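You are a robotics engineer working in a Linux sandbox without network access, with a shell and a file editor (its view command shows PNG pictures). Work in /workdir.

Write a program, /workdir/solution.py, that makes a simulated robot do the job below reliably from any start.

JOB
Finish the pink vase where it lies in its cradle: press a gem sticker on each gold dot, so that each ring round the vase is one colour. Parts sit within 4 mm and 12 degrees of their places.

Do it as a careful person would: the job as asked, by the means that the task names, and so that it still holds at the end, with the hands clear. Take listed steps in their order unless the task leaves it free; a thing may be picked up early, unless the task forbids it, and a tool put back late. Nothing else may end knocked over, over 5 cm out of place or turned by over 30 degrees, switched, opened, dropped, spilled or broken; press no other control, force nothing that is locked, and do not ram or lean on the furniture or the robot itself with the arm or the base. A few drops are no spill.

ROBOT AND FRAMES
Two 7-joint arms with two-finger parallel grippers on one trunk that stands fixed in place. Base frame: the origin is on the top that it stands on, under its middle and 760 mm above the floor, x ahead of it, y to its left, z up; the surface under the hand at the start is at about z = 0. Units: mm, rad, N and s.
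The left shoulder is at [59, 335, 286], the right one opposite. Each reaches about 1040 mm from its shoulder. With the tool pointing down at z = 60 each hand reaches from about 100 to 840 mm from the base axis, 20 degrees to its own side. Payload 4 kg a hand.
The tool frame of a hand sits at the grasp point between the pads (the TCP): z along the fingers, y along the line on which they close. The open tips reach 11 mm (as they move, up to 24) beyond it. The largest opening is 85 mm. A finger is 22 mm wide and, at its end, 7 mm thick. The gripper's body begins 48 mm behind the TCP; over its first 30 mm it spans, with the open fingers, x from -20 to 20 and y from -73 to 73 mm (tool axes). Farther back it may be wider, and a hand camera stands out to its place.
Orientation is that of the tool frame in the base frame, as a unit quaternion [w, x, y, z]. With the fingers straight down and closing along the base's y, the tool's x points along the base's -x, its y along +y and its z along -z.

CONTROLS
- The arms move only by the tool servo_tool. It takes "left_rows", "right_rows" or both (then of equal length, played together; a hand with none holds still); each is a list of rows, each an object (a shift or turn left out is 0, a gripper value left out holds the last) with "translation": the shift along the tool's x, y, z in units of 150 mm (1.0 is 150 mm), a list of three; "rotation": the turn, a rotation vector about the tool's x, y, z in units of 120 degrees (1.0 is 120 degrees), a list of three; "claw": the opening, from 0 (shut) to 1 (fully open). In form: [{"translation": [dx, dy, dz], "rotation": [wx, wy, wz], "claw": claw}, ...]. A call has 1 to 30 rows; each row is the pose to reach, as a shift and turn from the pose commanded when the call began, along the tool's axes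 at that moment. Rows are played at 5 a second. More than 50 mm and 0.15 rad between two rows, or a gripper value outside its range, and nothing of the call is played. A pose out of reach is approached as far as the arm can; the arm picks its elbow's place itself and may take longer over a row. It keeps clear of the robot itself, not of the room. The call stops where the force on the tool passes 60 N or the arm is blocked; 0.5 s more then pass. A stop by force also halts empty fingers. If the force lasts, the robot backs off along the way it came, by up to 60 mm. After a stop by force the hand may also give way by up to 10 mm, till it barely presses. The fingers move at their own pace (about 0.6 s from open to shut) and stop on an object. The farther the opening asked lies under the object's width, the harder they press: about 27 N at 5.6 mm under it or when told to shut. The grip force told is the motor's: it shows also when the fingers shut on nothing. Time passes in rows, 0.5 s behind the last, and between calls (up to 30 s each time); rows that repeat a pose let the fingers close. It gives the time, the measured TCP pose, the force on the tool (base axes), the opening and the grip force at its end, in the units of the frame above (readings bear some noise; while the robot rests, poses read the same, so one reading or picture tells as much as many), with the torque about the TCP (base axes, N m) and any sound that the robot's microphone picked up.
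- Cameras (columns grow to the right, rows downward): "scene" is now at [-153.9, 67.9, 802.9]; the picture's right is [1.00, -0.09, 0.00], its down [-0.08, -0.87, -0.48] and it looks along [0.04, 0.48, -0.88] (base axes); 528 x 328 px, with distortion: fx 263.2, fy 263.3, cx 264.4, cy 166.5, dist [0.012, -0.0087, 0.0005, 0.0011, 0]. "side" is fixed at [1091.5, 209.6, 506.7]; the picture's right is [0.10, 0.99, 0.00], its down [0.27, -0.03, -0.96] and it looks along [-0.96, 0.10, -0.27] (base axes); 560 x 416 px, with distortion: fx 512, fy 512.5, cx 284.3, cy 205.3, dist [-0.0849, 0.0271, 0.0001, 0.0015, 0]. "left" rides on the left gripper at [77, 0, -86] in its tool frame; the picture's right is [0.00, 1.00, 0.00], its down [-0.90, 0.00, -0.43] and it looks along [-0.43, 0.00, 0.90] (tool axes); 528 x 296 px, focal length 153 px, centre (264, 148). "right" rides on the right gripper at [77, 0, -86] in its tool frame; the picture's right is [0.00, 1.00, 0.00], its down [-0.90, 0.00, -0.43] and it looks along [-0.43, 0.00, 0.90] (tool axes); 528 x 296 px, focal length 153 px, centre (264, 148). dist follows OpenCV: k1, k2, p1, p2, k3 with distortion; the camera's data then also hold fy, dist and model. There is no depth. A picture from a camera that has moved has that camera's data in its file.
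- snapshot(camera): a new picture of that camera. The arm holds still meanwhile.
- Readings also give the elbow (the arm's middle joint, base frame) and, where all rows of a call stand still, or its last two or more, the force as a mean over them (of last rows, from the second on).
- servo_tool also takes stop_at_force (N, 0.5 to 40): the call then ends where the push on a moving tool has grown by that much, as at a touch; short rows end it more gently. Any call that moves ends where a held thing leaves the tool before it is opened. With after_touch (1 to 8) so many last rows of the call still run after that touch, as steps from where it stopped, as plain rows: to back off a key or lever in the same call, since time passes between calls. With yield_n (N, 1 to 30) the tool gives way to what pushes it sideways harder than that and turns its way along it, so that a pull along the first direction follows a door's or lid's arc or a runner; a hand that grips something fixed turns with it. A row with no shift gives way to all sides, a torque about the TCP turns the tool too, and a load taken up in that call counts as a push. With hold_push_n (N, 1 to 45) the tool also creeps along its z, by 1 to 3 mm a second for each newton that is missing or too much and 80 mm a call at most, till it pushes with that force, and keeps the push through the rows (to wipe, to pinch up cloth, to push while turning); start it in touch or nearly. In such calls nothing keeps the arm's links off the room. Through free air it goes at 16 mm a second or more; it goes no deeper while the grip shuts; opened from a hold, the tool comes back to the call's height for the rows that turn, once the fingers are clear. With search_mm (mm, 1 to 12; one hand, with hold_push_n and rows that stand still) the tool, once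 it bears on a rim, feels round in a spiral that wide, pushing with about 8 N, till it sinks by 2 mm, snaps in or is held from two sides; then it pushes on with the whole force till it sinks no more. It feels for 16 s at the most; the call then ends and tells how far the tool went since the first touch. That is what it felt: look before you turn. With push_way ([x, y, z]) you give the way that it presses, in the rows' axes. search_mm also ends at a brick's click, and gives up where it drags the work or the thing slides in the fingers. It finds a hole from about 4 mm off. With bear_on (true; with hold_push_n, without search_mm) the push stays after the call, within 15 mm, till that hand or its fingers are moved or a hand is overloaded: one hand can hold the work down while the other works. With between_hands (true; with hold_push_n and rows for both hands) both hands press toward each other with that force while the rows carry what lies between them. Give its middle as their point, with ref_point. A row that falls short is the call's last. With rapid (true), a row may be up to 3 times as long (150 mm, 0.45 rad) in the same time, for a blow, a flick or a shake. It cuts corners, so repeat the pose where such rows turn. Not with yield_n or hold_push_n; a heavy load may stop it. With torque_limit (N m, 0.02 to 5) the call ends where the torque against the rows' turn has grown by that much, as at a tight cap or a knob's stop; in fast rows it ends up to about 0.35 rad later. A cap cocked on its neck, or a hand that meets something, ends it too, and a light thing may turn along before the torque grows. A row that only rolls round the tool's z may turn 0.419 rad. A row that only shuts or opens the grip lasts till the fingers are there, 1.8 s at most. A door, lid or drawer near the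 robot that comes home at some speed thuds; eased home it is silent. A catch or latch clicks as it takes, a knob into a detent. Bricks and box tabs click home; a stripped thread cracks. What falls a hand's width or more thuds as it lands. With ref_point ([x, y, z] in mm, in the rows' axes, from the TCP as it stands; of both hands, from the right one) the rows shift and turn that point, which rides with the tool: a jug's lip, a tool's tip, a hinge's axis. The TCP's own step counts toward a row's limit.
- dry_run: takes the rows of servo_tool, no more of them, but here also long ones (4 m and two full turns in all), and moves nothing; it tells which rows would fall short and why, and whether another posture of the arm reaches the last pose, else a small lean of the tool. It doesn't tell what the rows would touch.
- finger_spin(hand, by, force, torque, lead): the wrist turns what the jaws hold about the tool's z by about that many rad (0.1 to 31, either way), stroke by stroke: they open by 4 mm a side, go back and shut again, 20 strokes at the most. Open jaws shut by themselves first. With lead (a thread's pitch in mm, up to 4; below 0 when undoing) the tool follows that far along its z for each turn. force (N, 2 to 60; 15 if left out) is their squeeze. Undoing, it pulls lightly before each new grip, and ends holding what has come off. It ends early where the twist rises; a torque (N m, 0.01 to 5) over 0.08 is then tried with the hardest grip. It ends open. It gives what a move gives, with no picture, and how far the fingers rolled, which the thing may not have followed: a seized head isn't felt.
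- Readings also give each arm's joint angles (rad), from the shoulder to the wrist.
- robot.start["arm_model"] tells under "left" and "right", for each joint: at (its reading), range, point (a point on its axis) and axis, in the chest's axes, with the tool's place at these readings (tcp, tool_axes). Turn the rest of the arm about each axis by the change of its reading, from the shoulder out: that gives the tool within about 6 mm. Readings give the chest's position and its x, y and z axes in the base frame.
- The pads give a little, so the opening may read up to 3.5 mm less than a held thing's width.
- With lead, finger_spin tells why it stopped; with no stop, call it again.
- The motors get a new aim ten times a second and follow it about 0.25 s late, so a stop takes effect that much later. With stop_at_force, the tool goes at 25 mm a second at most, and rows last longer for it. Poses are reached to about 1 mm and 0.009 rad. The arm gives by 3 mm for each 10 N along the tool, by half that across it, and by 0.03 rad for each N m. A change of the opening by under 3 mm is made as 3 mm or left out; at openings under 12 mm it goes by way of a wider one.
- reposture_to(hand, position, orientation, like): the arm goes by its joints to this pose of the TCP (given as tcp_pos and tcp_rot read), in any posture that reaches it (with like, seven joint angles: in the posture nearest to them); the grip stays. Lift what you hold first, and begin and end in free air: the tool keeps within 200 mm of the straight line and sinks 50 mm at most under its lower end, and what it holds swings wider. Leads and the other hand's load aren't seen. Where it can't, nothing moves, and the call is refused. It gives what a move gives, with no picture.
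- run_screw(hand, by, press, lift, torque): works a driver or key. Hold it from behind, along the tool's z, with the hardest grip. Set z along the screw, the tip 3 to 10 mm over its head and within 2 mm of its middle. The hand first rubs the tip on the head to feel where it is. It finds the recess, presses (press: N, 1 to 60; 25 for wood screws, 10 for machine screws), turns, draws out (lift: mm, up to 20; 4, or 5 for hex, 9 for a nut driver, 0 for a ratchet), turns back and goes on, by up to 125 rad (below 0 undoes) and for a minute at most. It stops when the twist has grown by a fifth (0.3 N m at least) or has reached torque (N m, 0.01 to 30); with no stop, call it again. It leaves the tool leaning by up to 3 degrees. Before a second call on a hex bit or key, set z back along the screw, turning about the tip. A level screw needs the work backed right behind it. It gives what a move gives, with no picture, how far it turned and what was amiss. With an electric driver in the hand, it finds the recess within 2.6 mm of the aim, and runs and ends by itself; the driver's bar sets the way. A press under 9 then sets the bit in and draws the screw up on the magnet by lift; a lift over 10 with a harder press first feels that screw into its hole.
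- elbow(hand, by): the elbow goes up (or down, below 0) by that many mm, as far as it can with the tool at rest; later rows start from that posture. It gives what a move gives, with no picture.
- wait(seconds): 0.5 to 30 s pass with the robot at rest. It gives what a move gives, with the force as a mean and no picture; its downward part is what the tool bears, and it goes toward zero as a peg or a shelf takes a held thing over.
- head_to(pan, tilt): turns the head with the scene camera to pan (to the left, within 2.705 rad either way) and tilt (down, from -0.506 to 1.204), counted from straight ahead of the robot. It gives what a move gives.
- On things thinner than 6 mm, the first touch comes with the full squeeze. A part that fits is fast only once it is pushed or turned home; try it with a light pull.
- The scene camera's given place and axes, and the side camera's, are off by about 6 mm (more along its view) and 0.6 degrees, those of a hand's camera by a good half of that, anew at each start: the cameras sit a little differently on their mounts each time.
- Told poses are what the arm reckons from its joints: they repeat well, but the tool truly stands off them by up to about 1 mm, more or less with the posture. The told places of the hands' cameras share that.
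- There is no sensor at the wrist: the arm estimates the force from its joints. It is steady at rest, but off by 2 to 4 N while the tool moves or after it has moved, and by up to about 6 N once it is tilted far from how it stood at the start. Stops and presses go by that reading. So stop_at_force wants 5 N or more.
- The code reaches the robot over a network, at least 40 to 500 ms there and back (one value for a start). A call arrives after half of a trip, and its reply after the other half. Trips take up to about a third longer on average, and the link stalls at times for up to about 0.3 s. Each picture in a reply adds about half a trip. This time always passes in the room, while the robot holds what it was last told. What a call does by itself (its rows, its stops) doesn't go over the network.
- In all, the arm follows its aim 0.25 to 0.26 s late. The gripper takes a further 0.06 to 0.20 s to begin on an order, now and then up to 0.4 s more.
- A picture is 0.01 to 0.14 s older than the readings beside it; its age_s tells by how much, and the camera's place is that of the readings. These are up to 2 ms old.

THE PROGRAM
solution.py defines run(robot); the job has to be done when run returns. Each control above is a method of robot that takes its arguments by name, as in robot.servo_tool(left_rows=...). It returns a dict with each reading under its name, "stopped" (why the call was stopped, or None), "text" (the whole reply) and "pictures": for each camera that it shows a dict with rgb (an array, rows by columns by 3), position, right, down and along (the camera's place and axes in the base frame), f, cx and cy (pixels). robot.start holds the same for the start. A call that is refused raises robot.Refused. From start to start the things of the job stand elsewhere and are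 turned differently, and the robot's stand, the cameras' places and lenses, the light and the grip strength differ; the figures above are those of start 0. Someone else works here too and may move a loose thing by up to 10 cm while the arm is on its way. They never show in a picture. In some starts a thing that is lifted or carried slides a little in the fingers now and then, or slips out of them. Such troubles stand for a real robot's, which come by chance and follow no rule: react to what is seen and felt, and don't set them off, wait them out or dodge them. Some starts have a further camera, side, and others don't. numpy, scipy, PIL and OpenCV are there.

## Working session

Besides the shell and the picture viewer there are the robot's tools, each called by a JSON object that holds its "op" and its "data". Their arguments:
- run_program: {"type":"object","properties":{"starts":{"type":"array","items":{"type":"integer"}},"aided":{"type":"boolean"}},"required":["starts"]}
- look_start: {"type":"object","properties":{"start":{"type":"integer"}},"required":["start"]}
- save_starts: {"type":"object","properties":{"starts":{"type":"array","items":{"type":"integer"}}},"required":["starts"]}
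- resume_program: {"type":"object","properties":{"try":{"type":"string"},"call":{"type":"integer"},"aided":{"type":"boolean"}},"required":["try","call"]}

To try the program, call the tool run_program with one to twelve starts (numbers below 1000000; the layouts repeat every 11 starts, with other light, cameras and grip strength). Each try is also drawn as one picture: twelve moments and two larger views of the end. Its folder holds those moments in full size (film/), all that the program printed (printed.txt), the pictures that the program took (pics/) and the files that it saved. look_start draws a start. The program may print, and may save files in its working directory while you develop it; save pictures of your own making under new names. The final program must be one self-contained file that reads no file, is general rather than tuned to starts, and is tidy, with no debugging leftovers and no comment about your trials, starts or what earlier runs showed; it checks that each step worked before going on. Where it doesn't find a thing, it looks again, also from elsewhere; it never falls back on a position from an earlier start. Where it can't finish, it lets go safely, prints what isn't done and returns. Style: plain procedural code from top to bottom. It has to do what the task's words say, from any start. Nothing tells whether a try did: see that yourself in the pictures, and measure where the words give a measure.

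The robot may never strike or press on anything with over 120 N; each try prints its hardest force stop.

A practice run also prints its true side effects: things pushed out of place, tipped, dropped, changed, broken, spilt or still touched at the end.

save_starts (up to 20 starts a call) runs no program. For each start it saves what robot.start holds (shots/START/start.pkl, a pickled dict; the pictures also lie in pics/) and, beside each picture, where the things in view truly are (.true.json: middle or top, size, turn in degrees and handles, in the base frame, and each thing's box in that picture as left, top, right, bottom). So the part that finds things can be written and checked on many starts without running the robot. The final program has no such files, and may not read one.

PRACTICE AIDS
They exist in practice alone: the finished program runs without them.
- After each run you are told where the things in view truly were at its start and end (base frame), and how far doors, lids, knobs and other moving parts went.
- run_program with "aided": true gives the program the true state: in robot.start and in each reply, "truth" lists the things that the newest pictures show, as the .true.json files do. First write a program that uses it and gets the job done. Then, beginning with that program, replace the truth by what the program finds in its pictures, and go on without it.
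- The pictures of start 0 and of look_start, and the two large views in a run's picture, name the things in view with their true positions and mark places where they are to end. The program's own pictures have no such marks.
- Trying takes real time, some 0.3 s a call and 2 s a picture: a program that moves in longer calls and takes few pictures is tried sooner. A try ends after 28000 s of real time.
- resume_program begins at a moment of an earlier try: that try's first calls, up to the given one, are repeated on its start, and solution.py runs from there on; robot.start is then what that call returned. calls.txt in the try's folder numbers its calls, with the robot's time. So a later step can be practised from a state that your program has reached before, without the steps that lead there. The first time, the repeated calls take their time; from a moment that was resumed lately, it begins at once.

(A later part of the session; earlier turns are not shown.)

{"op": "run_program", "data": {"starts": [128,113,143,144,145,146,147,148,149,150,151,152], "aided": true}}

```text
start 128: the program ran to its end; ended at 693 s after 442 calls; force stops 0; side effects: none; picture: runs/034_start128/film.png
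truly, at the start (base frame, mm): gem sticker middle [29.0, 708.0, 14.0], turned -96.0 degrees; gem sticker middle [46.0, 238.0, 14.0], turned -87.0 degrees; gem sticker middle [35.0, 757.0, 14.0], turned -96.0 degrees; gem sticker middle [48.0, 188.0, 14.0], turned -87.0 degrees; gem sticker middle [123.0, 697.0, 14.0], turned -96.0 degrees; gem sticker middle [93.0, 240.0, 14.0], turned -87.0 degrees; gem sticker middle [-1.0, 235.0, 14.0], turned -87.0 degrees; gem sticker middle [1.0, 185.0, 14.0], turned -87.0 degrees; gem sticker middle [82.0, 752.0, 14.0], turned -96.0 degrees; gem sticker middle [76.0, 703.0, 14.0], turned -96.0 degrees; table tripod middle [264.0, 84.0, 67.0], turned 8.0 degrees; medium vase middle [429.0, 388.0, 96.0], turned -90.0 degrees; tripod leg middle [336.0, 94.0, 26.0], turned to -0.0 degrees (shut 0.0, open 62.0); tripod leg middle [237.0, 18.0, 26.0], turned to -0.0 degrees (shut 0.0, open 62.0); tall vase middle [394.0, 297.0, 113.0], turned -90.0 degrees; tripod leg middle [221.0, 141.0, 26.0], turned to -0.0 degrees (shut 0.0, open 62.0)
truly, at the end (base frame, mm): gem sticker middle [103.0, 574.0, 108.0], turned -103.0 degrees; gem sticker middle [67.0, 550.0, 108.0], turned 144.0 degrees; gem sticker middle [103.0, 528.0, 108.0], turned -104.0 degrees; gem sticker middle [67.0, 504.0, 108.0], turned 50.0 degrees; gem sticker middle [103.0, 481.0, 108.0], turned -76.0 degrees; gem sticker middle [103.0, 551.0, 108.0], turned 75.0 degrees; gem sticker middle [103.0, 434.0, 108.0], turned -85.0 degrees; gem sticker middle [67.0, 574.0, 108.0], turned 131.0 degrees; gem sticker middle [103.0, 457.0, 108.0], turned 131.0 degrees; gem sticker middle [67.0, 528.0, 108.0], turned -93.0 degrees; gem sticker middle [103.0, 505.0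, 108.0], turned -97.0 degrees; pink vase middle [85.0, 505.0, 60.0], turned -90.0 degrees; polishing cloth middle [278.0, 683.0, 1.0], its own corners [[171.0, 780.0, 1.0], [179.0, 582.0, 1.0], [378.0, 590.0, 1.0], [370.0, 787.0, 1.0]], 100% lying open; marbled cradle middle [85.0, 505.0, 22.0], turned -90.0 degrees; sticker tile middle [79.0, 727.0, 5.0], turned -96.0 degrees; medium vase middle [429.0, 388.0, 96.0], turned -90.0 degrees
truly, parts that move: tripod leg turns from 0 (shut) to 62 (open) degrees: -0 at the start, -0 to -0 on the way, -0 at the end; tripod leg turns from 0 (shut) to 62 (open) degrees: -0 at the start, -0 to -0 on the way, -0 at the end; tripod leg turns from 0 (shut) to 62 (open) degrees: -0 at the start, -0 to -0 on the way, -0 at the end; loaded glue stick slides from 0 (shut) to 95 (open) mm: 0 at the start, 0 to 0 on the way, 0 at the end; tripod leg turns from 0 (shut) to 62 (open) degrees: -0 at the start, -0 to -0 on the way, -0 at the end
Done: each gold dot has its gem.

start 113: the program ran to its end; ended at 876 s after 492 calls; force stops 0; side effects: none; picture: runs/034_start113/film.png
truly, at the start (base frame, mm): gem sticker middle [33.0, 725.0, 14.0], turned -99.0 degrees; gem sticker middle [48.0, 189.0, 14.0], turned -53.0 degrees; gem sticker middle [41.0, 774.0, 14.0], turned -99.0 degrees; gem sticker middle [78.0, 149.0, 14.0], turned -53.0 degrees; gem sticker middle [126.0, 710.0, 14.0], turned -99.0 degrees; gem sticker middle [85.0, 217.0, 14.0], turned -53.0 degrees; gem sticker middle [134.0, 759.0, 14.0], turned -99.0 degrees; gem sticker middle [10.0, 160.0, 14.0], turned -53.0 degrees; gem sticker middle [40.0, 120.0, 14.0], turned -53.0 degrees; gem sticker middle [88.0, 767.0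, 14.0], turned -99.0 degrees; gem sticker middle [80.0, 717.0, 14.0], turned -99.0 degrees; table tripod middle [264.0, 84.0, 67.0], turned 8.0 degrees; medium vase middle [429.0, 388.0, 96.0], turned -90.0 degrees; tripod leg middle [336.0, 94.0, 26.0], turned to -0.0 degrees (shut 0.0, open 62.0); tripod leg middle [237.0, 18.0, 26.0], turned to -0.0 degrees (shut 0.0, open 62.0); loaded glue stick middle [728.0, 385.0, 207.0], slid to 0.0 (shut 0.0, open 95.0)
truly, at the end (base frame, mm): gem sticker middle [104.0, 433.0, 107.0], turned -102.0 degrees; gem sticker middle [104.0, 457.0, 108.0], turned 76.0 degrees; gem sticker middle [103.0, 529.0, 108.0], turned -105.0 degrees; gem sticker middle [67.0, 505.0, 108.0], turned 88.0 degrees; gem sticker middle [67.0, 527.0, 108.0], turned -90.0 degrees; gem sticker middle [103.0, 550.0, 108.0], turned 104.0 degrees; gem sticker middle [67.0, 574.0, 108.0], turned -88.0 degrees; gem sticker middle [104.0, 575.0, 108.0], turned -164.0 degrees; gem sticker middle [67.0, 551.0, 108.0], turned 56.0 degrees; gem sticker middle [103.0, 481.0, 108.0], turned -99.0 degrees; gem sticker middle [104.0, 506.0, 108.0], turned -104.0 degrees; pink vase middle [85.0, 505.0, 60.0], turned -90.0 degrees; polishing cloth middle [278.0, 683.0, 1.0], its own corners [[171.0, 780.0, 1.0], [179.0, 582.0, 1.0], [378.0, 590.0, 1.0], [370.0, 787.0, 1.0]], 100% lying open; marbled cradle middle [85.0, 505.0, 22.0], turned -90.0 degrees; sticker tile middle [85.0, 742.0, 5.0], turned -99.0 degrees; medium vase middle [429.0, 388.0, 96.0], turned -90.0 degrees
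truly, parts that move: tripod leg turns from 0 (shut) to 62 (open) degrees: -0 at the start, -0 to -0 on the way, -0 at the end; tripod leg turns from 0 (shut) to 62 (open) degrees: -0 at the start, -0 to -0 on the way, -0 at the end; loaded glue stick slides from 0 (shut) to 95 (open) mm: 0 at the start, 0 to 0 on the way, 0 at the end; tripod leg turns from 0 (shut) to 62 (open) degrees: -0 at the start, -0 to -0 on the way, -0 at the end; tripod leg turns from 0 (shut) to 62 (open) degrees: -0 at the start, -0 to -0 on the way, -0 at the end
Done: each gold dot has its gem.

start 143: the program ran to its end; ended at 655 s after 448 calls; force stops 0; side effects: none; picture: runs/034_start143/film.png
truly, at the start (base frame, mm): gem sticker middle [5.0, 717.0, 14.0], turned -98.0 degrees; gem sticker middle [54.0, 210.0, 14.0], turned -65.0 degrees; gem sticker middle [12.0, 766.0, 14.0], turned -98.0 degrees; gem sticker middle [75.0, 164.0, 14.0], turned -65.0 degrees; gem sticker middle [98.0, 704.0, 14.0], turned -98.0 degrees; gem sticker middle [97.0, 229.0, 14.0], turned -65.0 degrees; gem sticker middle [105.0, 754.0, 14.0], turned -98.0 degrees; gem sticker middle [11.0, 190.0, 14.0], turned -65.0 degrees; gem sticker middle [32.0, 144.0, 14.0], turned -65.0 degrees; gem sticker middle [58.0, 760.0, 14.0], turned -98.0 degrees; gem sticker middle [52.0, 710.0, 14.0], turned -98.0 degrees; table tripod middle [264.0, 84.0, 67.0], turned 8.0 degrees; tripod leg middle [336.0, 94.0, 26.0], turned to -0.0 degrees (shut 0.0, open 62.0); medium vase middle [429.0, 388.0, 96.0], turned -90.0 degrees; tripod leg middle [237.0, 18.0, 26.0], turned to -0.0 degrees (shut 0.0, open 62.0); tall vase middle [394.0, 297.0, 113.0], turned -90.0 degrees
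truly, at the end (base frame, mm): gem sticker middle [103.0, 575.0, 108.0], turned -105.0 degrees; gem sticker middle [103.0, 552.0, 108.0], turned 84.0 degrees; gem sticker middle [103.0, 481.0, 108.0], turned -105.0 degrees; gem sticker middle [67.0, 505.0, 108.0], turned 76.0 degrees; gem sticker middle [67.0, 528.0, 108.0], turned -95.0 degrees; gem sticker middle [103.0, 457.0, 108.0], turned 96.0 degrees; gem sticker middle [103.0, 434.0, 108.0], turned -93.0 degrees; gem sticker middle [67.0, 574.0, 108.0], turned 177.0 degrees; gem sticker middle [67.0, 552.0, 108.0], turned 71.0 degrees; gem sticker middle [103.0, 528.0, 108.0], turned -102.0 degrees; gem sticker middle [103.0, 505.0, 108.0], turned -104.0 degrees; pink vase middle [85.0, 505.0, 60.0], turned -90.0 degrees; polishing cloth middle [278.0, 683.0, 1.0], its own corners [[171.0, 780.0, 1.0], [179.0, 582.0, 1.0], [378.0, 590.0, 1.0], [370.0, 787.0, 1.0]], 100% lying open; marbled cradle middle [85.0, 505.0, 22.0], turned -90.0 degrees; sticker tile middle [54.0, 735.0, 5.0], turned -97.0 degrees; medium vase middle [429.0, 388.0, 96.0], turned -90.0 degrees
truly, parts that move: tripod leg turns from 0 (shut) to 62 (open) degrees: -0 at the start, -0 to -0 on the way, -0 at the end; tripod leg turns from 0 (shut) to 62 (open) degrees: -0 at the start, -0 to -0 on the way, -0 at the end; loaded glue stick slides from 0 (shut) to 95 (open) mm: 0 at the start, 0 to 0 on the way, 0 at the end; tripod leg turns from 0 (shut) to 62 (open) degrees: -0 at the start, -0 to -0 on the way, -0 at the end; tripod leg turns from 0 (shut) to 62 (open) degrees: -0 at the start, -0 to -0 on the way, -0 at the end
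Done: each gold dot has its gem.

start 144: the program ran to its end; ended at 711 s after 445 calls; force stops 0; side effects: none; picture: runs/034_start144/film.png
truly, at the start (base frame, mm): gem sticker middle [134.0, -706.0, 14.0], turned 85.0 degrees; gem sticker middle [62.0, -189.0, 14.0], turned 124.0 degrees; gem sticker middle [130.0, -756.0, 14.0], turned 85.0 degrees; gem sticker middle [34.0, -147.0, 14.0], turned 124.0 degrees; gem sticker middle [40.0, -698.0, 14.0], turned 85.0 degrees; gem sticker middle [22.0, -215.0, 14.0], turned 124.0 degrees; gem sticker middle [36.0, -748.0, 14.0], turned 85.0 degrees; gem sticker middle [101.0, -163.0, 14.0], turned 124.0 degrees; gem sticker middle [73.0, -121.0, 14.0], turned 124.0 degrees; gem sticker middle [83.0, -752.0, 14.0], turned 85.0 degrees; gem sticker middle [87.0, -702.0, 14.0], turned 85.0 degrees
truly, at the end (base frame, mm): gem sticker middle [-3.0, -576.0, 108.0], turned 77.0 degrees; gem sticker middle [-3.0, -552.0, 108.0], turned -16.0 degrees; gem sticker middle [-3.0, -528.0, 108.0], turned 76.0 degrees; gem sticker middle [33.0, -505.0, 108.0], turned -16.0 degrees; gem sticker middle [33.0, -528.0, 108.0], turned 87.0 degrees; gem sticker middle [-4.0, -457.0, 108.0], turned -102.0 degrees; gem sticker middle [-4.0, -435.0, 107.0], turned 86.0 degrees; gem sticker middle [33.0, -575.0, 108.0], turned -27.0 degrees; gem sticker middle [33.0, -551.0, 108.0], turned -16.0 degrees; gem sticker middle [-4.0, -482.0, 108.0], turned 76.0 degrees; gem sticker middle [-2.0, -506.0, 108.0], turned 75.0 degrees; pink vase middle [15.0, -505.0, 60.0], turned 90.0 degrees; sticker tile middle [84.0, -727.0, 5.0], turned 85.0 degrees; marbled cradle middle [15.0, -505.0, 22.0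], turned 90.0 degrees
truly, parts that move: tripod leg turns from 0 (shut) to 62 (open) degrees: -0 at the start, -0 to -0 on the way, -0 at the end; tripod leg turns from 0 (shut) to 62 (open) degrees: -0 at the start, -0 to -0 on the way, -0 at the end; tripod leg turns from 0 (shut) to 62 (open) degrees: -0 at the start, -0 to -0 on the way, -0 at the end; tripod leg turns from 0 (shut) to 62 (open) degrees: -0 at the start, -0 to -0 on the way, -0 at the end
Done: each gold dot has its gem.

start 145: the program ran to its end; ended at 650 s after 445 calls; force stops 0; side effects: none; picture: runs/034_start145/film.png
truly, at the start (base frame, mm): gem sticker middle [-9.0, 710.0, 14.0], turned -88.0 degrees; gem sticker middle [79.0, 197.0, 14.0], turned -85.0 degrees; gem sticker middle [-11.0, 760.0, 14.0], turned -88.0 degrees; gem sticker middle [83.0, 147.0, 14.0], turned -85.0 degrees; gem sticker middle [85.0, 714.0, 14.0], turned -88.0 degrees; gem sticker middle [125.0, 201.0, 14.0], turned -85.0 degrees; gem sticker middle [83.0, 763.0, 14.0], turned -88.0 degrees; gem sticker middle [32.0, 193.0, 14.0], turned -85.0 degrees; gem sticker middle [36.0, 144.0, 14.0], turned -85.0 degrees; gem sticker middle [36.0, 762.0, 14.0], turned -88.0 degrees; gem sticker middle [38.0, 712.0, 14.0], turned -88.0 degrees; medium vase middle [429.0, 388.0, 96.0], turned -90.0 degrees; table tripod middle [264.0, 84.0, 67.0], turned 8.0 degrees; tripod leg middle [336.0, 94.0, 26.0], turned to -0.0 degrees (shut 0.0, open 62.0); tall vase middle [394.0, 297.0, 113.0], turned -90.0 degrees; tripod leg middle [237.0, 18.0, 26.0], turned to -0.0 degrees (shut 0.0, open 62.0)
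truly, at the end (base frame, mm): gem sticker middle [103.0, 435.0, 108.0], turned -104.0 degrees; gem sticker middle [103.0, 551.0, 108.0], turned 76.0 degrees; gem sticker middle [103.0, 528.0, 108.0], turned -104.0 degrees; gem sticker middle [67.0, 504.0, 108.0], turned 60.0 degrees; gem sticker middle [67.0, 529.0, 108.0], turned -77.0 degrees; gem sticker middle [103.0, 458.0, 108.0], turned 75.0 degrees; gem sticker middle [103.0, 575.0, 108.0], turned -81.0 degrees; gem sticker middle [67.0, 576.0, 108.0], turned 152.0 degrees; gem sticker middle [67.0, 550.0, 108.0], turned 46.0 degrees; gem sticker middle [104.0, 481.0, 108.0], turned -90.0 degrees; gem sticker middle [104.0, 506.0, 108.0], turned -96.0 degrees; pink vase middle [85.0, 505.0, 60.0], turned -90.0 degrees; polishing cloth middle [278.0, 683.0, 1.0], its own corners [[171.0, 780.0, 1.0], [179.0, 582.0, 1.0], [378.0, 590.0, 1.0], [370.0, 787.0, 1.0]], 100% lying open; marbled cradle middle [85.0, 505.0, 22.0], turned -90.0 degrees; sticker tile middle [36.0, 737.0, 5.0], turned -88.0 degrees; medium vase middle [429.0, 388.0, 96.0], turned -90.0 degrees
truly, parts that move: tripod leg turns from 0 (shut) to 62 (open) degrees: -0 at the start, -0 to -0 on the way, -0 at the end; tripod leg turns from 0 (shut) to 62 (open) degrees: -0 at the start, -0 to -0 on the way, -0 at the end; loaded glue stick slides from 0 (shut) to 95 (open) mm: 0 at the start, 0 to 0 on the way, 0 at the end; tripod leg turns from 0 (shut) to 62 (open) degrees: -0 at the start, -0 to -0 on the way, -0 at the end; tripod leg turns from 0 (shut) to 62 (open) degrees: -0 at the start, -0 to -0 on the way, -0 at the end
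Done: each gold dot has its gem.

start 146: the program ran to its end; ended at 1328 s after 675 calls; force stops 0; side effects: none; picture: runs/034_start146/film.png
truly, at the start (base frame, mm): gem sticker middle [33.0, 725.0, 14.0], turned -99.0 degrees; gem sticker middle [48.0, 189.0, 14.0], turned -53.0 degrees; gem sticker middle [41.0, 774.0, 14.0], turned -99.0 degrees; gem sticker middle [78.0, 149.0, 14.0], turned -53.0 degrees; gem sticker middle [126.0, 710.0, 14.0], turned -99.0 degrees; gem sticker middle [85.0, 217.0, 14.0], turned -53.0 degrees; gem sticker middle [134.0, 759.0, 14.0], turned -99.0 degrees; gem sticker middle [10.0, 160.0, 14.0], turned -53.0 degrees; gem sticker middle [40.0, 120.0, 14.0], turned -53.0 degrees; gem sticker middle [88.0, 767.0, 14.0], turned -99.0 degrees; gem sticker middle [80.0, 717.0, 14.0], turned -99.0 degrees; table tripod middle [264.0, 84.0, 67.0], turned 8.0 degrees; tripod leg middle [336.0, 94.0, 26.0], turned to -0.0 degrees (shut 0.0, open 62.0); tripod leg middle [237.0, 18.0, 26.0], turned to -0.0 degrees (shut 0.0, open 62.0); medium vase middle [429.0, 388.0, 96.0], turned -90.0 degrees; tripod leg middle [221.0, 141.0, 26.0], turned to -0.0 degrees (shut 0.0, open 62.0)
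truly, at the end (base frame, mm): gem sticker middle [33.0, 725.0, 14.0], turned -99.0 degrees; gem sticker middle [47.0, 188.0, 14.0], turned -53.0 degrees; gem sticker middle [104.0, 529.0, 108.0], turned -104.0 degrees; gem sticker middle [104.0, 504.0, 108.0], turned 90.0 degrees; gem sticker middle [127.0, 711.0, 14.0], turned -99.0 degrees; gem sticker middle [104.0, 456.0, 108.0], turned 104.0 degrees; gem sticker middle [134.0, 759.0, 14.0], turned -99.0 degrees; gem sticker middle [104.0, 435.0, 108.0], turned -161.0 degrees; gem sticker middle [40.0, 120.0, 14.0], turned -53.0 degrees; gem sticker middle [104.0, 481.0, 108.0], turned -102.0 degrees; gem sticker middle [67.0, 503.0, 108.0], turned -101.0 degrees; pink vase middle [85.0, 505.0, 60.0], turned -90.0 degrees; polishing cloth middle [278.0, 683.0, 1.0], its own corners [[171.0, 780.0, 1.0], [179.0, 582.0, 1.0], [378.0, 590.0, 1.0], [370.0, 787.0, 1.0]], 100% lying open; marbled cradle middle [85.0, 505.0, 22.0], turned -90.0 degrees; sticker tile middle [84.0, 742.0, 5.0], turned -99.0 degrees; medium vase middle [429.0, 388.0, 96.0], turned -90.0 degrees
truly, parts that move: tripod leg turns from 0 (shut) to 62 (open) degrees: -0 at the start, -0 to -0 on the way, -0 at the end; tripod leg turns from 0 (shut) to 62 (open) degrees: -0 at the start, -0 to -0 on the way, -0 at the end; tripod leg turns from 0 (shut) to 62 (open) degrees: -0 at the start, -0 to -0 on the way, -0 at the end; loaded glue stick slides from 0 (shut) to 95 (open) mm: 0 at the start, 0 to 0 on the way, 0 at the end; tripod leg turns from 0 (shut) to 62 (open) degrees: -0 at the start, -0 to -0 on the way, -0 at the end
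Looking again: a dot is not where it was seen.
Looking again: a dot is not where it was seen.
Looking again: a dot is not where it was seen.
Looking again: a dot is not where it was seen.
Looking again: a dot is not where it was seen.
Looking again: a dot is not where it was seen.
Not done: 5 gold dots are still bare.

start 147: the program ran to its end; ended at 784 s after 446 calls; force stops 0; side effects: none; picture: runs/034_start147/film.png
truly, at the start (base frame, mm): gem sticker middle [148.0, -706.0, 14.0], turned 86.0 degrees; gem sticker middle [64.0, -212.0, 14.0], turned 96.0 degrees; gem sticker middle [144.0, -755.0, 14.0], turned 86.0 degrees; gem sticker middle [59.0, -163.0, 14.0], turned 96.0 degrees; gem sticker middle [54.0, -699.0, 14.0], turned 86.0 degrees; gem sticker middle [17.0, -217.0, 14.0], turned 96.0 degrees; gem sticker middle [50.0, -748.0, 14.0], turned 86.0 degrees; gem sticker middle [111.0, -207.0, 14.0], turned 96.0 degrees; gem sticker middle [106.0, -158.0, 14.0], turned 96.0 degrees; gem sticker middle [97.0, -752.0, 14.0], turned 86.0 degrees; gem sticker middle [101.0, -702.0, 14.0], turned 86.0 degrees; pink vase middle [15.0, -505.0, 60.0], turned 90.0 degrees; sticker tile middle [99.0, -727.0, 5.0], turned 86.0 degrees; marbled cradle middle [15.0, -505.0, 22.0], turned 90.0 degrees
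truly, at the end (base frame, mm): gem sticker middle [-3.0, -574.0, 108.0], turned 76.0 degrees; gem sticker middle [33.0, -551.0, 108.0], turned -53.0 degrees; gem sticker middle [33.0, -527.0, 108.0], turned 77.0 degrees; gem sticker middle [34.0, -504.0, 108.0], turned -48.0 degrees; gem sticker middle [-3.0, -481.0, 108.0], turned 83.0 degrees; gem sticker middle [-3.0, -457.0, 108.0], turned -134.0 degrees; gem sticker middle [-3.0, -435.0, 108.0], turned 84.0 degrees; gem sticker middle [33.0, -575.0, 108.0], turned -63.0 degrees; gem sticker middle [-3.0, -551.0, 108.0], turned -51.0 degrees; gem sticker middle [-4.0, -528.0, 107.0], turned 76.0 degrees; gem sticker middle [-3.0, -504.0, 108.0], turned 75.0 degrees; pink vase middle [15.0, -505.0, 60.0], turned 90.0 degrees; sticker tile middle [98.0, -727.0, 5.0], turned 86.0 degrees; marbled cradle middle [15.0, -505.0, 22.0], turned 90.0 degrees
truly, parts that move: tripod leg turns from 0 (shut) to 62 (open) degrees: -0 at the start, -0 to -0 on the way, -0 at the end; tripod leg turns from 0 (shut) to 62 (open) degrees: -0 at the start, -0 to -0 on the way, -0 at the end; tripod leg turns from 0 (shut) to 62 (open) degrees: -0 at the start, -0 to -0 on the way, -0 at the end; tripod leg turns from 0 (shut) to 62 (open) degrees: -0 at the start, -0 to -0 on the way, -0 at the end
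Done: each gold dot has its gem.

start 148: the program ran to its end; ended at 1558 s after 849 calls; force stops 0; side effects: none; picture: runs/034_start148/film.png
truly, at the start (base frame, mm): gem sticker middle [147.0, -719.0, 14.0], turned 90.0 degrees; gem sticker middle [37.0, -212.0, 14.0], turned 69.0 degrees; gem sticker middle [147.0, -769.0, 14.0], turned 90.0 degrees; gem sticker middle [55.0, -166.0, 14.0], turned 69.0 degrees; gem sticker middle [53.0, -719.0, 14.0], turned 90.0 degrees; gem sticker middle [-6.0, -196.0, 14.0], turned 69.0 degrees; gem sticker middle [53.0, -769.0, 14.0], turned 90.0 degrees; gem sticker middle [81.0, -229.0, 14.0], turned 69.0 degrees; gem sticker middle [99.0, -182.0, 14.0], turned 69.0 degrees; gem sticker middle [100.0, -769.0, 14.0], turned 90.0 degrees; gem sticker middle [100.0, -719.0, 14.0], turned 90.0 degrees
truly, at the end (base frame, mm): gem sticker middle [33.0, -576.0, 108.0], turned 76.0 degrees; gem sticker middle [-3.0, -457.0, 108.0], turned -70.0 degrees; gem sticker middle [-3.0, -482.0, 108.0], turned 76.0 degrees; gem sticker middle [33.0, -504.0, 108.0], turned -75.0 degrees; gem sticker middle [33.0, -528.0, 108.0], turned 92.0 degrees; gem sticker middle [22.0, -435.0, 111.0], turned 59.0 degrees; gem sticker middle [-3.0, -575.0, 108.0], turned 90.0 degrees; gem sticker middle [-4.0, -435.0, 107.0], turned -77.0 degrees; gem sticker middle [-4.0, -552.0, 107.0], turned -103.0 degrees; gem sticker middle [-3.0, -529.0, 108.0], turned 75.0 degrees; gem sticker middle [-3.0, -506.0, 108.0], turned 76.0 degrees; pink vase middle [15.0, -505.0, 60.0], turned 90.0 degrees; sticker tile middle [99.0, -744.0, 5.0], turned 90.0 degrees; marbled cradle middle [15.0, -505.0, 22.0], turned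 90.0 degrees
truly, parts that move: tripod leg turns from 0 (shut) to 62 (open) degrees: -0 at the start, -0 to -0 on the way, -0 at the end; tripod leg turns from 0 (shut) to 62 (open) degrees: -0 at the start, -0 to -0 on the way, -0 at the end; tripod leg turns from 0 (shut) to 62 (open) degrees: -0 at the start, -0 to -0 on the way, -0 at the end; tripod leg turns from 0 (shut) to 62 (open) degrees: -0 at the start, -0 to -0 on the way, -0 at the end
Looking again: the arm was stopped: stopped in row 17 (right hand): the held thing left the tool; the commanded pose is now the measured one.
Not done: 1 gold dots are still bare.

start 149: the program ran to its end; ended at 718 s after 489 calls; force stops 0; side effects: none; picture: runs/034_start149/film.png
truly, at the start (base frame, mm): gem sticker middle [20.0, 706.0, 14.0], turned -94.0 degrees; gem sticker middle [96.0, 220.0, 14.0], turned -102.0 degrees; gem sticker middle [23.0, 756.0, 14.0], turned -94.0 degrees; gem sticker middle [85.0, 171.0, 14.0], turned -102.0 degrees; gem sticker middle [113.0, 700.0, 14.0], turned -94.0 degrees; gem sticker middle [142.0, 210.0, 14.0], turned -102.0 degrees; gem sticker middle [117.0, 750.0, 14.0], turned -94.0 degrees; gem sticker middle [50.0, 230.0, 14.0], turned -102.0 degrees; gem sticker middle [39.0, 181.0, 14.0], turned -102.0 degrees; gem sticker middle [70.0, 753.0, 14.0], turned -94.0 degrees; gem sticker middle [66.0, 703.0, 14.0], turned -94.0 degrees; table tripod middle [264.0, 84.0, 67.0], turned 8.0 degrees; tripod leg middle [336.0, 94.0, 26.0], turned to -0.0 degrees (shut 0.0, open 62.0); medium vase middle [429.0, 388.0, 96.0], turned -90.0 degrees; tripod leg middle [237.0, 18.0, 26.0], turned to -0.0 degrees (shut 0.0, open 62.0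); tall vase middle [394.0, 297.0, 113.0], turned -90.0 degrees
truly, at the end (base frame, mm): gem sticker middle [103.0, 435.0, 108.0], turned -103.0 degrees; gem sticker middle [103.0, 552.0, 108.0], turned 62.0 degrees; gem sticker middle [103.0, 528.0, 108.0], turned -103.0 degrees; gem sticker middle [67.0, 504.0, 108.0], turned 47.0 degrees; gem sticker middle [67.0, 529.0, 108.0], turned -76.0 degrees; gem sticker middle [67.0, 552.0, 108.0], turned 47.0 degrees; gem sticker middle [67.0, 576.0, 108.0], turned -85.0 degrees; gem sticker middle [103.0, 574.0, 108.0], turned 47.0 degrees; gem sticker middle [103.0, 457.0, 108.0], turned 47.0 degrees; gem sticker middle [103.0, 481.0, 108.0], turned -93.0 degrees; gem sticker middle [103.0, 505.0, 108.0], turned -96.0 degrees; pink vase middle [85.0, 505.0, 60.0], turned -90.0 degrees; polishing cloth middle [278.0, 683.0, 1.0], its own corners [[171.0, 780.0, 1.0], [179.0, 582.0, 1.0], [378.0, 590.0, 1.0], [370.0, 787.0, 1.0]], 100% lying open; marbled cradle middle [85.0, 505.0, 22.0], turned -90.0 degrees; sticker tile middle [67.0, 728.0, 5.0], turned -94.0 degrees; medium vase middle [429.0, 388.0, 96.0], turned -90.0 degrees
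truly, parts that move: tripod leg turns from 0 (shut) to 62 (open) degrees: -0 at the start, -0 to -0 on the way, -0 at the end; tripod leg turns from 0 (shut) to 62 (open) degrees: -0 at the start, -0 to -0 on the way, -0 at the end; loaded glue stick slides from 0 (shut) to 95 (open) mm: 0 at the start, 0 to 0 on the way, 0 at the end; tripod leg turns from 0 (shut) to 62 (open) degrees: -0 at the start, -0 to -0 on the way, -0 at the end; tripod leg turns from 0 (shut) to 62 (open) degrees: -0 at the start, -0 to -0 on the way, -0 at the end
Done: each gold dot has its gem.

start 150: the program ran to its end; ended at 655 s after 452 calls; force stops 0; side effects: none; picture: runs/034_start150/film.png
truly, at the start (base frame, mm): gem sticker middle [29.0, 708.0, 14.0], turned -96.0 degrees; gem sticker middle [46.0, 238.0, 14.0], turned -87.0 degrees; gem sticker middle [35.0, 757.0, 14.0], turned -96.0 degrees; gem sticker middle [48.0, 188.0, 14.0], turned -87.0 degrees; gem sticker middle [123.0, 697.0, 14.0], turned -96.0 degrees; gem sticker middle [93.0, 240.0, 14.0], turned -87.0 degrees; gem sticker middle [128.0, 747.0, 14.0], turned -96.0 degrees; gem sticker middle [-1.0, 235.0, 14.0], turned -87.0 degrees; gem sticker middle [1.0, 185.0, 14.0], turned -87.0 degrees; gem sticker middle [82.0, 752.0, 14.0], turned -96.0 degrees; gem sticker middle [76.0, 703.0, 14.0], turned -96.0 degrees; table tripod middle [264.0, 84.0, 67.0], turned 8.0 degrees; tripod leg middle [336.0, 94.0, 26.0], turned to -0.0 degrees (shut 0.0, open 62.0); tripod leg middle [237.0, 18.0, 26.0], turned to -0.0 degrees (shut 0.0, open 62.0); tall vase middle [394.0, 297.0, 113.0], turned -90.0 degrees; tripod leg middle [221.0, 141.0, 26.0], turned to -0.0 degrees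 (shut 0.0, open 62.0)
truly, at the end (base frame, mm): gem sticker middle [67.0, 575.0, 108.0], turned -104.0 degrees; gem sticker middle [67.0, 550.0, 108.0], turned 141.0 degrees; gem sticker middle [103.0, 528.0, 108.0], turned -103.0 degrees; gem sticker middle [103.0, 505.0, 108.0], turned 47.0 degrees; gem sticker middle [67.0, 529.0, 108.0], turned -85.0 degrees; gem sticker middle [103.0, 457.0, 108.0], turned 77.0 degrees; gem sticker middle [103.0, 434.0, 108.0], turned -87.0 degrees; gem sticker middle [103.0, 576.0, 108.0], turned 132.0 degrees; gem sticker middle [103.0, 552.0, 108.0], turned 132.0 degrees; gem sticker middle [104.0, 482.0, 108.0], turned -105.0 degrees; gem sticker middle [67.0, 505.0, 108.0], turned -97.0 degrees; pink vase middle [85.0, 505.0, 60.0], turned -90.0 degrees; polishing cloth middle [278.0, 683.0, 1.0], its own corners [[171.0, 780.0, 1.0], [179.0, 582.0, 1.0], [378.0, 590.0, 1.0], [370.0, 787.0, 1.0]], 100% lying open; marbled cradle middle [85.0, 505.0, 22.0], turned -90.0 degrees; sticker tile middle [78.0, 727.0, 5.0], turned -96.0 degrees; medium vase middle [429.0, 388.0, 96.0], turned -90.0 degrees
truly, parts that move: tripod leg turns from 0 (shut) to 62 (open) degrees: -0 at the start, -0 to -0 on the way, -0 at the end; tripod leg turns from 0 (shut) to 62 (open) degrees: -0 at the start, -0 to -0 on the way, -0 at the end; tripod leg turns from 0 (shut) to 62 (open) degrees: -0 at the start, -0 to -0 on the way, -0 at the end; loaded glue stick slides from 0 (shut) to 95 (open) mm: 0 at the start, 0 to 0 on the way, 0 at the end; tripod leg turns from 0 (shut) to 62 (open) degrees: -0 at the start, -0 to -0 on the way, -0 at the end
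Done: each gold dot has its gem.

start 151: the program ran to its end; ended at 647 s after 441 calls; force stops 0; side effects: none; picture: runs/034_start151/film.png
truly, at the start (base frame, mm): gem sticker middle [101.0, -705.0, 14.0], turned 89.0 degrees; gem sticker middle [55.0, -197.0, 14.0], turned 71.0 degrees; gem sticker middle [100.0, -755.0, 14.0], turned 89.0 degrees; gem sticker middle [71.0, -150.0, 14.0], turned 71.0 degrees; gem sticker middle [7.0, -703.0, 14.0], turned 89.0 degrees; gem sticker middle [10.0, -181.0, 14.0], turned 71.0 degrees; gem sticker middle [6.0, -753.0, 14.0], turned 89.0 degrees; gem sticker middle [99.0, -212.0, 14.0], turned 71.0 degrees; gem sticker middle [115.0, -165.0, 14.0], turned 71.0 degrees; gem sticker middle [53.0, -754.0, 14.0], turned 89.0 degrees; gem sticker middle [54.0, -704.0, 14.0], turned 89.0 degrees
truly, at the end (base frame, mm): gem sticker middle [34.0, -575.0, 108.0], turned 76.0 degrees; gem sticker middle [-3.0, -553.0, 108.0], turned -73.0 degrees; gem sticker middle [-3.0, -482.0, 108.0], turned 78.0 degrees; gem sticker middle [34.0, -504.0, 108.0], turned -63.0 degrees; gem sticker middle [34.0, -529.0, 108.0], turned 100.0 degrees; gem sticker middle [-3.0, -458.0, 108.0], turned -165.0 degrees; gem sticker middle [-3.0, -575.0, 108.0], turned 100.0 degrees; gem sticker middle [-3.0, -434.0, 108.0], turned -92.0 degrees; gem sticker middle [34.0, -552.0, 108.0], turned -90.0 degrees; gem sticker middle [-3.0, -529.0, 108.0], turned 89.0 degrees; gem sticker middle [-3.0, -506.0, 108.0], turned 90.0 degrees; pink vase middle [15.0, -505.0, 60.0], turned 90.0 degrees; sticker tile middle [54.0, -729.0, 5.0], turned 89.0 degrees; marbled cradle middle [15.0, -505.0, 22.0], turned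 90.0 degrees
truly, parts that move: tripod leg turns from 0 (shut) to 62 (open) degrees: -0 at the start, -0 to -0 on the way, -0 at the end; tripod leg turns from 0 (shut) to 62 (open) degrees: -0 at the start, -0 to -0 on the way, -0 at the end; tripod leg turns from 0 (shut) to 62 (open) degrees: -0 at the start, -0 to -0 on the way, -0 at the end; tripod leg turns from 0 (shut) to 62 (open) degrees: -0 at the start, -0 to -0 on the way, -0 at the end
Done: each gold dot has its gem.

start 152: the program ran to its end; ended at 1032 s after 561 calls; force stops 0; side effects: none; picture: runs/034_start152/film.png
truly, at the start (base frame, mm): gem sticker middle [123.0, -721.0, 14.0], turned 90.0 degrees; gem sticker middle [67.0, -196.0, 14.0], turned 61.0 degrees; gem sticker middle [123.0, -771.0, 14.0], turned 90.0 degrees; gem sticker middle [92.0, -153.0, 14.0], turned 61.0 degrees; gem sticker middle [29.0, -721.0, 14.0], turned 90.0 degrees; gem sticker middle [26.0, -173.0, 14.0], turned 61.0 degrees; gem sticker middle [29.0, -771.0, 14.0], turned 90.0 degrees; gem sticker middle [108.0, -219.0, 14.0], turned 61.0 degrees; gem sticker middle [133.0, -176.0, 14.0], turned 61.0 degrees; gem sticker middle [76.0, -771.0, 14.0], turned 90.0 degrees; gem sticker middle [76.0, -721.0, 14.0], turned 90.0 degrees
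truly, at the end (base frame, mm): gem sticker middle [-3.0, -434.0, 108.0], turned 77.0 degrees; gem sticker middle [33.0, -551.0, 108.0], turned -77.0 degrees; gem sticker middle [33.0, -527.0, 108.0], turned 76.0 degrees; gem sticker middle [-3.0, -507.0, 108.0], turned -104.0 degrees; gem sticker middle [-3.0, -527.0, 108.0], turned 95.0 degrees; gem sticker middle [-4.0, -457.0, 108.0], turned 163.0 degrees; gem sticker middle [33.0, -575.0, 108.0], turned 103.0 degrees; gem sticker middle [-3.0, -576.0, 108.0], turned -105.0 degrees; gem sticker middle [-4.0, -552.0, 108.0], turned -98.0 degrees; gem sticker middle [-3.0, -481.0, 108.0], turned 84.0 degrees; gem sticker middle [33.0, -504.0, 108.0], turned 83.0 degrees; pink vase middle [15.0, -505.0, 60.0], turned 90.0 degrees; sticker tile middle [77.0, -746.0, 5.0], turned 90.0 degrees; marbled cradle middle [15.0, -505.0, 22.0], turned 90.0 degrees
truly, parts that move: tripod leg turns from 0 (shut) to 62 (open) degrees: -0 at the start, -0 to -0 on the way, -0 at the end; tripod leg turns from 0 (shut) to 62 (open) degrees: -0 at the start, -0 to -0 on the way, -0 at the end; tripod leg turns from 0 (shut) to 62 (open) degrees: -0 at the start, -0 to -0 on the way, -0 at the end; tripod leg turns from 0 (shut) to 62 (open) degrees: -0 at the start, -0 to -0 on the way, -0 at the end
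Done: each gold dot has its gem.
```

```bash
cd /workdir; grep -n -B8 -A3 TROUBLE runs/034_start146/log.txt | grep -v travel | cut -c1-200 | head -60; echo; grep -n "site" runs/034_start146/log.txt | head -20 | cut -c1-160
```

```text
84-256 #26 hover [ 0.39 -1.12  0.  ] [0. 0.] 0.97 lean 20 true [ 0.02 -1.46 -0.35]
85-264 #26 push 3.0:2.8 -0.8 -0.2 0.1 2.6 4.8 -2.0:-0.0
86-265 #26 settle 1.5 1.5 -0.3
87-267 #26 grip 19.9
88-270 #26 low to [ 70. 656.  90.] [-1.5  0.6  0.2  1.9 -0.2  1.   0.3]
90-274 #27 dot
91:274 #27 TROUBLE a dot is not where it was seen
93-291 #27 push 7.0:7.1 0.8 0.5 0.6 -0.1 -0.4 1.3 3.7 5.9 -1.0:1.0
94-296 #27 settle 1.5 1.9 -0.4
--
163-525 #53 hover [ 0.42 -0.26  0.  ] [-0.82 -0.57] 2.55 lean 20 true [ 1.02 -1.26 -0.35]
164-534 #53 push 3.0:2.4 -0.3 0.0 -1.0 1.5 3.8 6.1 -3.0:-0.0
165-540 #53 settle 1.5 1.5 -0.4
166-542 #53 grip 19.6
167-545 #53 low to [ 44. 665. 105.] [-1.5  0.6  0.3  1.8 -0.3  1.1  0.4]
169-549 #54 dot
170:549 #54 TROUBLE a dot is not where it was seen
172-567 #54 push 7.0:6.8 0.0 0.3 -0.7 -0.7 -1.2 -0.3 2.1 3.8 6.2 -2.0:0.8
173-571 #54 settle 1.3 1.2 -0.3
--
225-748 #76 hover [-0.59  0.51  0.  ] [-0.82 -0.57] 2.67 lean 20 true [ 0.55 -1.05 -0.35]
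226-756 #76 push 3.0:3.2 0.2 0.1 0.4 2.5 5.3 -2.0:-0.0
227-761 #76 settle 1.5 1.4 0.4
228-763 #76 grip 19.9
229-766 #76 low to [100. 652.  93.] [-1.2  0.6  0.5  1.9 -0.4  1.1  0.5]
231-770 #77 dot
232:770 #77 TROUBLE a dot is not where it was seen
234-786 #77 push 7.0:6.9 -0.8 -0.3 -1.0 -1.2 -0.9 1.2 4.0 6.0 -1.0:2.0
235-792 #77 settle 2.5 2.5 -0.4
--
272-916 #95 hover [-0.27  0.23  0.  ] [-0.82 -0.57] 2.66 lean 20 true [-0.17 -0.98 -0.35]
273-924 #95 push 3.0:3.1 -0.3 -0.5 -0.4 1.9 4.1 -2.0:-0.2
274-926 #95 settle 1.3 1.3 -0.1
275-928 #95 grip 19.9
276-931 #95 low to [100. 652.  93.] [-1.2  0.6  0.5  1.9 -0.4  1.1  0.5]
278-934 #96 dot
279:934 #96 TROUBLE a dot is not where it was seen
281-951 #96 push 7.0:6.8 -0.5 -0.2 0.0 -0.6 -0.5 0.2 2.0 5.2 -1.0:1.3
282-957 #96 settle 1.8 2.0 -0.6
--
319-1081 #114 hover [-0.14  0.46  0.  ] [-0.82 -0.57] 2.63 lean 20 true [-0.15 -1.42 -0.35]
320-1089 #114 push 3.0:2.8 -0.3 0.4 1.3 3.1 5.6 -2.0:0.1
321-1091 #114 settle 1.6 1.6 0.2
322-1093 #114 grip 19.9
323-1096 #114 low to [100. 652.  93.] [-1.2  0.6  0.5  1.9 -0.4  1.1  0.5]
325-1099 #115 dot
326:1099 #115 TROUBLE a dot is not where it was seen
328-1117 #115 push 7.0:7.1 -0.4 -2.2 -1.6 -1.4 -2.1 0.3 0.7 3.7 6.2 -2.0:1.3
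329-1118 #115 settle 1.8 1.8 -0.2
--
366-1242 #133 hover [-0.43  0.4   0.  ] [-0.82 -0.57] 2.62 lean 20 true [ 0.11 -1.06 -0.35]
367-1250 #133 push 3.0:2.4 0.4 0.9 1.6 3.3 5.7 -2.0:-0.2
368-1256 #133 settle 1.3 0.9 0.6
369-1258 #133 grip 19.9
370-1261 #133 low to [100. 652.  93.] [-1.2  0.6  0.5  1.9 -0.4  1.1  0.5]
372-1264 #134 dot
373:1264 #134 TROUBLE a dot is not where it was seen
375-1281 #134 push 7.0:7.1 -0.4 0.0 -0.3 -0.9 -1.7 0.4 1.8 4.9 -1.0:1.3
376-1282 #134 settle 1.8 1.8 -0.3

13:53 #7 site [101.87 434.67 102.41] [ 0.39 -0.    0.92] 42.1 [0.57 0.82]
14:53 #7 site [101.84 458.54 102.32] [ 0.39 -0.    0.92] 42.0 [-0.79  0.61]
15:53 #7 site [101.91 482.18 102.27] [ 0.39 -0.    0.92] 41.9 [-0.83 -0.56]
16:53 #7 site [ 69.5  506.09 102.46] [-0.38  0.    0.92] 42.0 [0. 0.]
17:53 #7 site [101.86 506.13 102.44] [ 0.39 -0.    0.92] 42.0 [0. 0.]
18:53 #7 site [ 69.47 529.78 102.28] [-0.39  0.    0.92] 41.9 [-0.83 -0.56]
19:53 #7 site [102.11 529.69 102.18] [ 0.39 -0.    0.92] 41.8 [-0.83 -0.56]
20:53 #7 site [ 69.58 553.61 102.48] [-0.39  0.    0.92] 42.1 [-0.81  0.59]
21:53 #7 site [102.03 553.56 102.71] [ 0.38 -0.    0.92] 42.2 [-0.81  0.59]
22:53 #7 site [ 69.66 577.33 102.49] [-0.39  0.    0.92] 42.1 [0.53 0.85]
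23:53 #7 site [102.1  577.36 102.66] [ 0.38 -0.    0.92] 42.1 [0.54 0.84]
107:342 #35 site [ 69.53 506.13 102.55] [-0.39  0.    0.92] 42.0 [0. 0.]
108:342 #35 site [101.98 506.04 102.46] [ 0.39 -0.    0.92] 41.9 [0. 0.]
109:342 #35 site [ 69.56 529.83 102.49] [-0.39  0.    0.92] 41.9 [-0.82 -0.57]
110:342 #35 site [102.02 529.84 102.67] [ 0.38 -0.    0.92] 42.0 [-0.82 -0.57]
111:342 #35 site [ 69.6  553.57 102.59] [-0.39  0.    0.92] 42.1 [-0.81  0.59]
112:342 #35 site [102.11 553.54 102.61] [ 0.38 -0.    0.92] 42.0 [-0.81  0.58]
113:342 #35 site [ 69.69 577.31 102.61] [-0.39  0.    0.92] 42.1 [0.54 0.84]
114:342 #35 site [102.12 577.35 102.8 ] [ 0.38 -0.    0.92] 42.1 [0.54 0.84]
186:617 #62 site [101.98 529.77 102.5 ] [0.38 0.   0.93] 42.0 [-0.83 -0.56]
```

```bash
cd /workdir; grep -v "travel\|settle\|push" runs/034_start148/log.txt | cut -c1-190 | awk '/TROUBLE/{f=1} {a[NR]=$0} f&&!p{for(i=NR-8;i<NR;i++)print a[i]; p=1} f{print}' | head -120; cat dev/sh.py
```

```text
488 #45 held -0.4 prior 0.0
494 #46 released h 0.6 slide -0.2 true [-0.24 -0.3  -0.03]
497 #47 done -0.1 -0.1 2.71 true [-0.24 -0.3  -0.03]
497 #47 GEM [  -6.   -195.25    9.  ] [  -1.51 -552.13  103.13]
510 #48 hover [ 0.07 -0.1   0.  ] [-0.76  0.65] 2.29 lean 22 true [ 0.58 -0.31 -0.35]
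521 #48 grip 19.6
529 #48 low to [ 134. -404.   60.] [-0.5  0.6  0.4  2.5 -0.3  0.7  0.4]
533 #48 TEXT ['stopped in row 17 (right hand): the held thing left the tool; the commanded pose is now the measured one']
533 #48 TROUBLE the arm was stopped: stopped in row 17 (right hand): the held thing left the tool; the commanded pose is now the measured one
538 #48 POSTURE [-1.   -0.06  0.95  1.8   0.    1.91  0.11]
572 #56 POSTURE [-1.02 -0.45  0.42  1.92  0.18  1.64 -1.11]
576 #56 rough [  13.25 -498.93  106.36] [ 0. -1. -0.]
576 #56 fine [  14.13 -498.92   63.87] [ 0.01 -1.    0.  ] BA 4 [6, 6, 6, 6] rms 0.41 [-0.  0. -0.] [-0. -0. -0.] None sway 1.2
576 #56 site [  -1.51 -552.32  102.55] [-0.38 -0.    0.92] 41.8 [-0.77  0.64]
576 #56 site [  30.87 -552.43  102.39] [0.39 0.   0.92] 41.9 [-0.77  0.63]
576 #56 site [  -1.57 -575.5   102.78] [-0.38 -0.    0.92] 42.1 [0.56 0.83]
576 #56 site [  30.63 -575.46  102.77] [0.38 0.   0.92] 42.1 [0.56 0.83]
576 #56 spot [  11.3 -460.5  164.7]
587 #59 spot [  97.93 -768.     16.  ]
607 #62 gem [  51.8  -769.04    9.  ] [0.58 0.81] 2.72 2.94
607 #62 gem [ 146.62 -719.92    9.  ] [0.61 0.8 ] 2.59 2.72
607 #62 spot [  41.57 -218.03   16.  ]
637 #65 gem [ 100.38 -182.5     9.  ] [-0.8  0.6] 2.55 2.72
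637 #65 spot [  99.07 -195.84   16.  ]
658 #68 gem [ 100.4  -182.47    9.  ] [-0.78  0.63] 2.41 2.49
658 #68 spot [ 146.62 -719.92    9.  ]
689 #71 gem [ 146.34 -719.27    9.  ] [0.57 0.82] 2.77 2.95
689 #71 gem [  51.59 -768.85    9.  ] [0.54 0.84] 2.64 2.82
689 #71 spot [ 149.12 -498.17  105.87]
707 #74 GEM [ 100.38 -182.5     9.  ] [  -1.51 -552.32  102.55]
723 #75 hover [-0.29 -0.    0.  ] [-0.74  0.68] 2.47 lean 20 true [ 0.22  0.46 -0.35]
738 #75 grip 20.0
744 #75 low to [ 136. -403.   60.] [-1.   0.6 -0.3  2.4  0.2  0.7 -0.3]
749 #76 dot [0.37 0.19 0.15]
763 #76 held 1.3 prior 0.0
769 #77 released h 0.1 slide -5.1 true [-5.09 -0.17  0.31]
773 #78 grip 19.2
776 #79 dot [0.44 0.14 0.18]
790 #79 held 0.1 prior -0.9
795 #80 released h 0.2 slide -0.4 true [-1.09 -0.2  -0.28]
799 #81 done -0.8 -0.6 2.53 true [-1.09 -0.2  -0.28]
799 #81 GEM [  51.8  -769.04    9.  ] [  -1.57 -575.5   102.78]
803 #82 hover [ 0.71 -0.55  0.  ] [0.56 0.83] 2.77 lean 20 true [ 0.48 -0.6  -0.35]
814 #82 grip 20.0
817 #82 low to [   6. -654.  120.] [-1.9  0.6 -0.1  1.8 -0.1  1.1  0.4]
820 #83 dot [ 0.41 -0.25  0.17]
833 #83 held 1.7 prior 0.0
839 #84 released h 0.6 slide 0.2 true [ 0.24 -0.77  0.02]
842 #85 done -0.6 -1.1 2.56 true [ 0.24 -0.77  0.02]
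842 #85 GEM [ 146.62 -719.92    9.  ] [  30.63 -575.46  102.77]
847 #86 hover [-0.45  0.44  0.  ] [0.57 0.82] 2.75 lean 20 true [-0.06 -0.5  -0.35]
862 #86 grip 19.6
865 #86 low to [ 100. -649.  110.] [-1.3  0.6  0.   1.9  0.1  1.1 -0.3]
868 #87 dot [ 0.53  0.31 -0.22]
881 #87 held 0.1 prior 0.0
886 #88 released h 0.4 slide -0.1 true [-0.39  0.86  0.39]
889 #89 done -0.0 0.6 2.58 true [-0.39  0.86  0.39]
892 #89 POSTURE [-1.19  0.13  0.1   1.61  0.25  1.84 -0.32]
926 #97 POSTURE [-0.67 -0.54  0.54  1.92  0.27  1.7  -1.35]
931 #97 rough [  14.11 -499.11  105.87] [ 0.01 -1.   -0.  ]
931 #97 fine [  14.31 -499.11   63.9 ] [ 0.01 -1.    0.  ] BA 1 [6] rms 0.02 [-0. -0. -0.] [ 0. -0. -0.] None sway 0.3
931 #97 site [  30.9  -552.45  102.64] [0.39 0.   0.92] 42.0 [-0.77  0.64]
931 #97 spot [  11.3 -460.5  164.7]
941 #100 spot [  97.93 -768.     16.  ]
961 #103 spot [  41.57 -218.03   16.  ]
991 #106 spot [  48.71 -665.26   16.  ]
1016 #109 spot [ 149.31 -498.17  105.9 ]
1052 #112 POSTURE [-0.84 -0.3   0.16  1.86  0.04  1.65 -0.96]
1087 #120 POSTURE [-0.95 -0.46  0.46  1.91  0.2   1.65 -1.15]
1091 #120 rough [  13.9  -498.76  105.9 ] [ 0.01 -1.   -0.  ]
1091 #120 fine [  14.12 -498.76   63.93] [ 0.01 -1.    0.  ] BA 1 [6] rms 0.02 [-0. -0.  0.] [ 0. -0. -0.] None sway 0.4
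1091 #120 site [  30.65 -552.41  102.81] [0.38 0.   0.93] 42.0 [-0.77  0.64]
1091 #120 spot [  11.3 -460.5  164.7]
1102 #123 spot [  97.93 -768.     16.  ]
1122 #126 spot [  41.57 -218.03   16.  ]
1150 #129 spot [  66.26 -658.67   16.  ]
1173 #132 spot [ 149.11 -497.17  105.93]
1209 #135 POSTURE [-1.14 -0.29 -0.03  1.86 -0.01  1.65 -0.84]
1243 #143 POSTURE [-0.94 -0.47  0.46  1.91  0.2   1.65 -1.14]
1247 #143 rough [  13.18 -499.72  105.93] [ 0.02 -1.   -0.  ]
1247 #143 fine [  13.31 -499.72   63.95] [ 0.02 -1.    0.  ] BA 1 [6] rms 0.02 [-0. -0. -0.] [ 0. -0. -0.] None sway 0.4
1247 #143 site [  30.75 -552.29  102.58] [0.39 0.01 0.92] 42.0 [-0.76  0.65]
1247 #143 spot [  11.3 -460.5  164.7]
1258 #146 spot [  97.93 -768.     16.  ]
1277 #149 spot [  41.57 -218.03   16.  ]
1306 #152 spot [  66.26 -658.67   16.  ]
1329 #155 spot [ 148.29 -497.28  105.95]
1364 #158 POSTURE [-0.67 -0.31  0.26  1.87  0.07  1.65 -1.03]
1400 #166 POSTURE [-1.02 -0.45  0.43  1.91  0.18  1.64 -1.11]
1404 #166 rough [  14.45 -498.92  105.95] [ 0. -1. -0.]
1404 #166 fine [  14.35 -498.92   63.93] [ 0. -1.  0.] BA 1 [6] rms 0.02 [-0. -0.  0.] [ 0. -0. -0.] None sway 0.2
1404 #166 site [  30.68 -552.3   102.66] [0.39 0.   0.92] 42.0 [-0.77  0.64]
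1404 #166 spot [  11.3 -460.5  164.7]
1414 #169 spot [  97.93 -768.     16.  ]
1430 #172 spot [  41.57 -218.03   16.  ]
1458 #175 spot [  66.26 -658.67   16.  ]
1482 #178 spot [ 149.35 -498.74  105.93]
1517 #181 POSTURE [-0.69 -0.31  0.26  1.87  0.07  1.65 -1.02]
1550 #189 POSTURE [ 0.58  0.42  2.85  1.91 -0.12  1.64 -0.22]
1558 #189 rough [  12.23 -499.26  105.93] [ 0.01 -1.   -0.  ]
1558 #189 fine [  12.98 -499.25   64.04] [ 0.02 -1.    0.  ] BA 1 [6] rms 0.02 [-0. -0. -0.] [ 0. -0. -0.] None sway 0.4
1558 #189 site [  30.93 -552.38  102.51] [0.4  0.01 0.92] 42.0 [-0.77  0.64]
import pickle,sys,cv2,numpy as np
# usage: sh.py RUN ncols scale crop(x0,y0,x1,y1|-) idx...
S=pickle.load(open(sys.argv[1]+'/shots.pkl','rb')); nc=int(sys.argv[2]); sc=float(sys.argv[3])
cr=None if sys.argv[4]=='-' else [int(v) for v in sys.argv[4].split(',')]
sel=[]
for a in sys.argv[5:]:
    sel+= [int(a)%len(S)] if a.lstrip('-').isdigit() else [i for i,s in enumerate(S) if s['tag']==a]
ims=[]
for i in sel:
    im=np.ascontiguousarray(S[i]['pic']['rgb'][...,::-1])
    if cr: im=im[cr[1]:cr[3],cr[0]:cr[2]]
    im=cv2.resize(im,None,fx=sc,fy=sc,interpolation=cv2.INTER_CUBIC); cv2.putText(im,f"{i} {S[i]['tag']}",(3,14),0,.5,(0,255,255),1); ims.append(im)
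while len(ims)%nc: ims.append(ims[0]*0)
cv2.imwrite('/workdir/dev/z.png',np.vstack([np.hstack(ims[i:i+nc]) for i in range(0,len(ims),nc)]))
```

```bash
cd /workdir/dev; python sh.py ../runs/034_start146 3 3 180,80,350,220 27 54 77 96 23 19; cp z.png z1.png; python sh.py ../runs/034_start148 2 1.5 - 49 50 51 52 53 54 55 56
```

```text
(no output)
```

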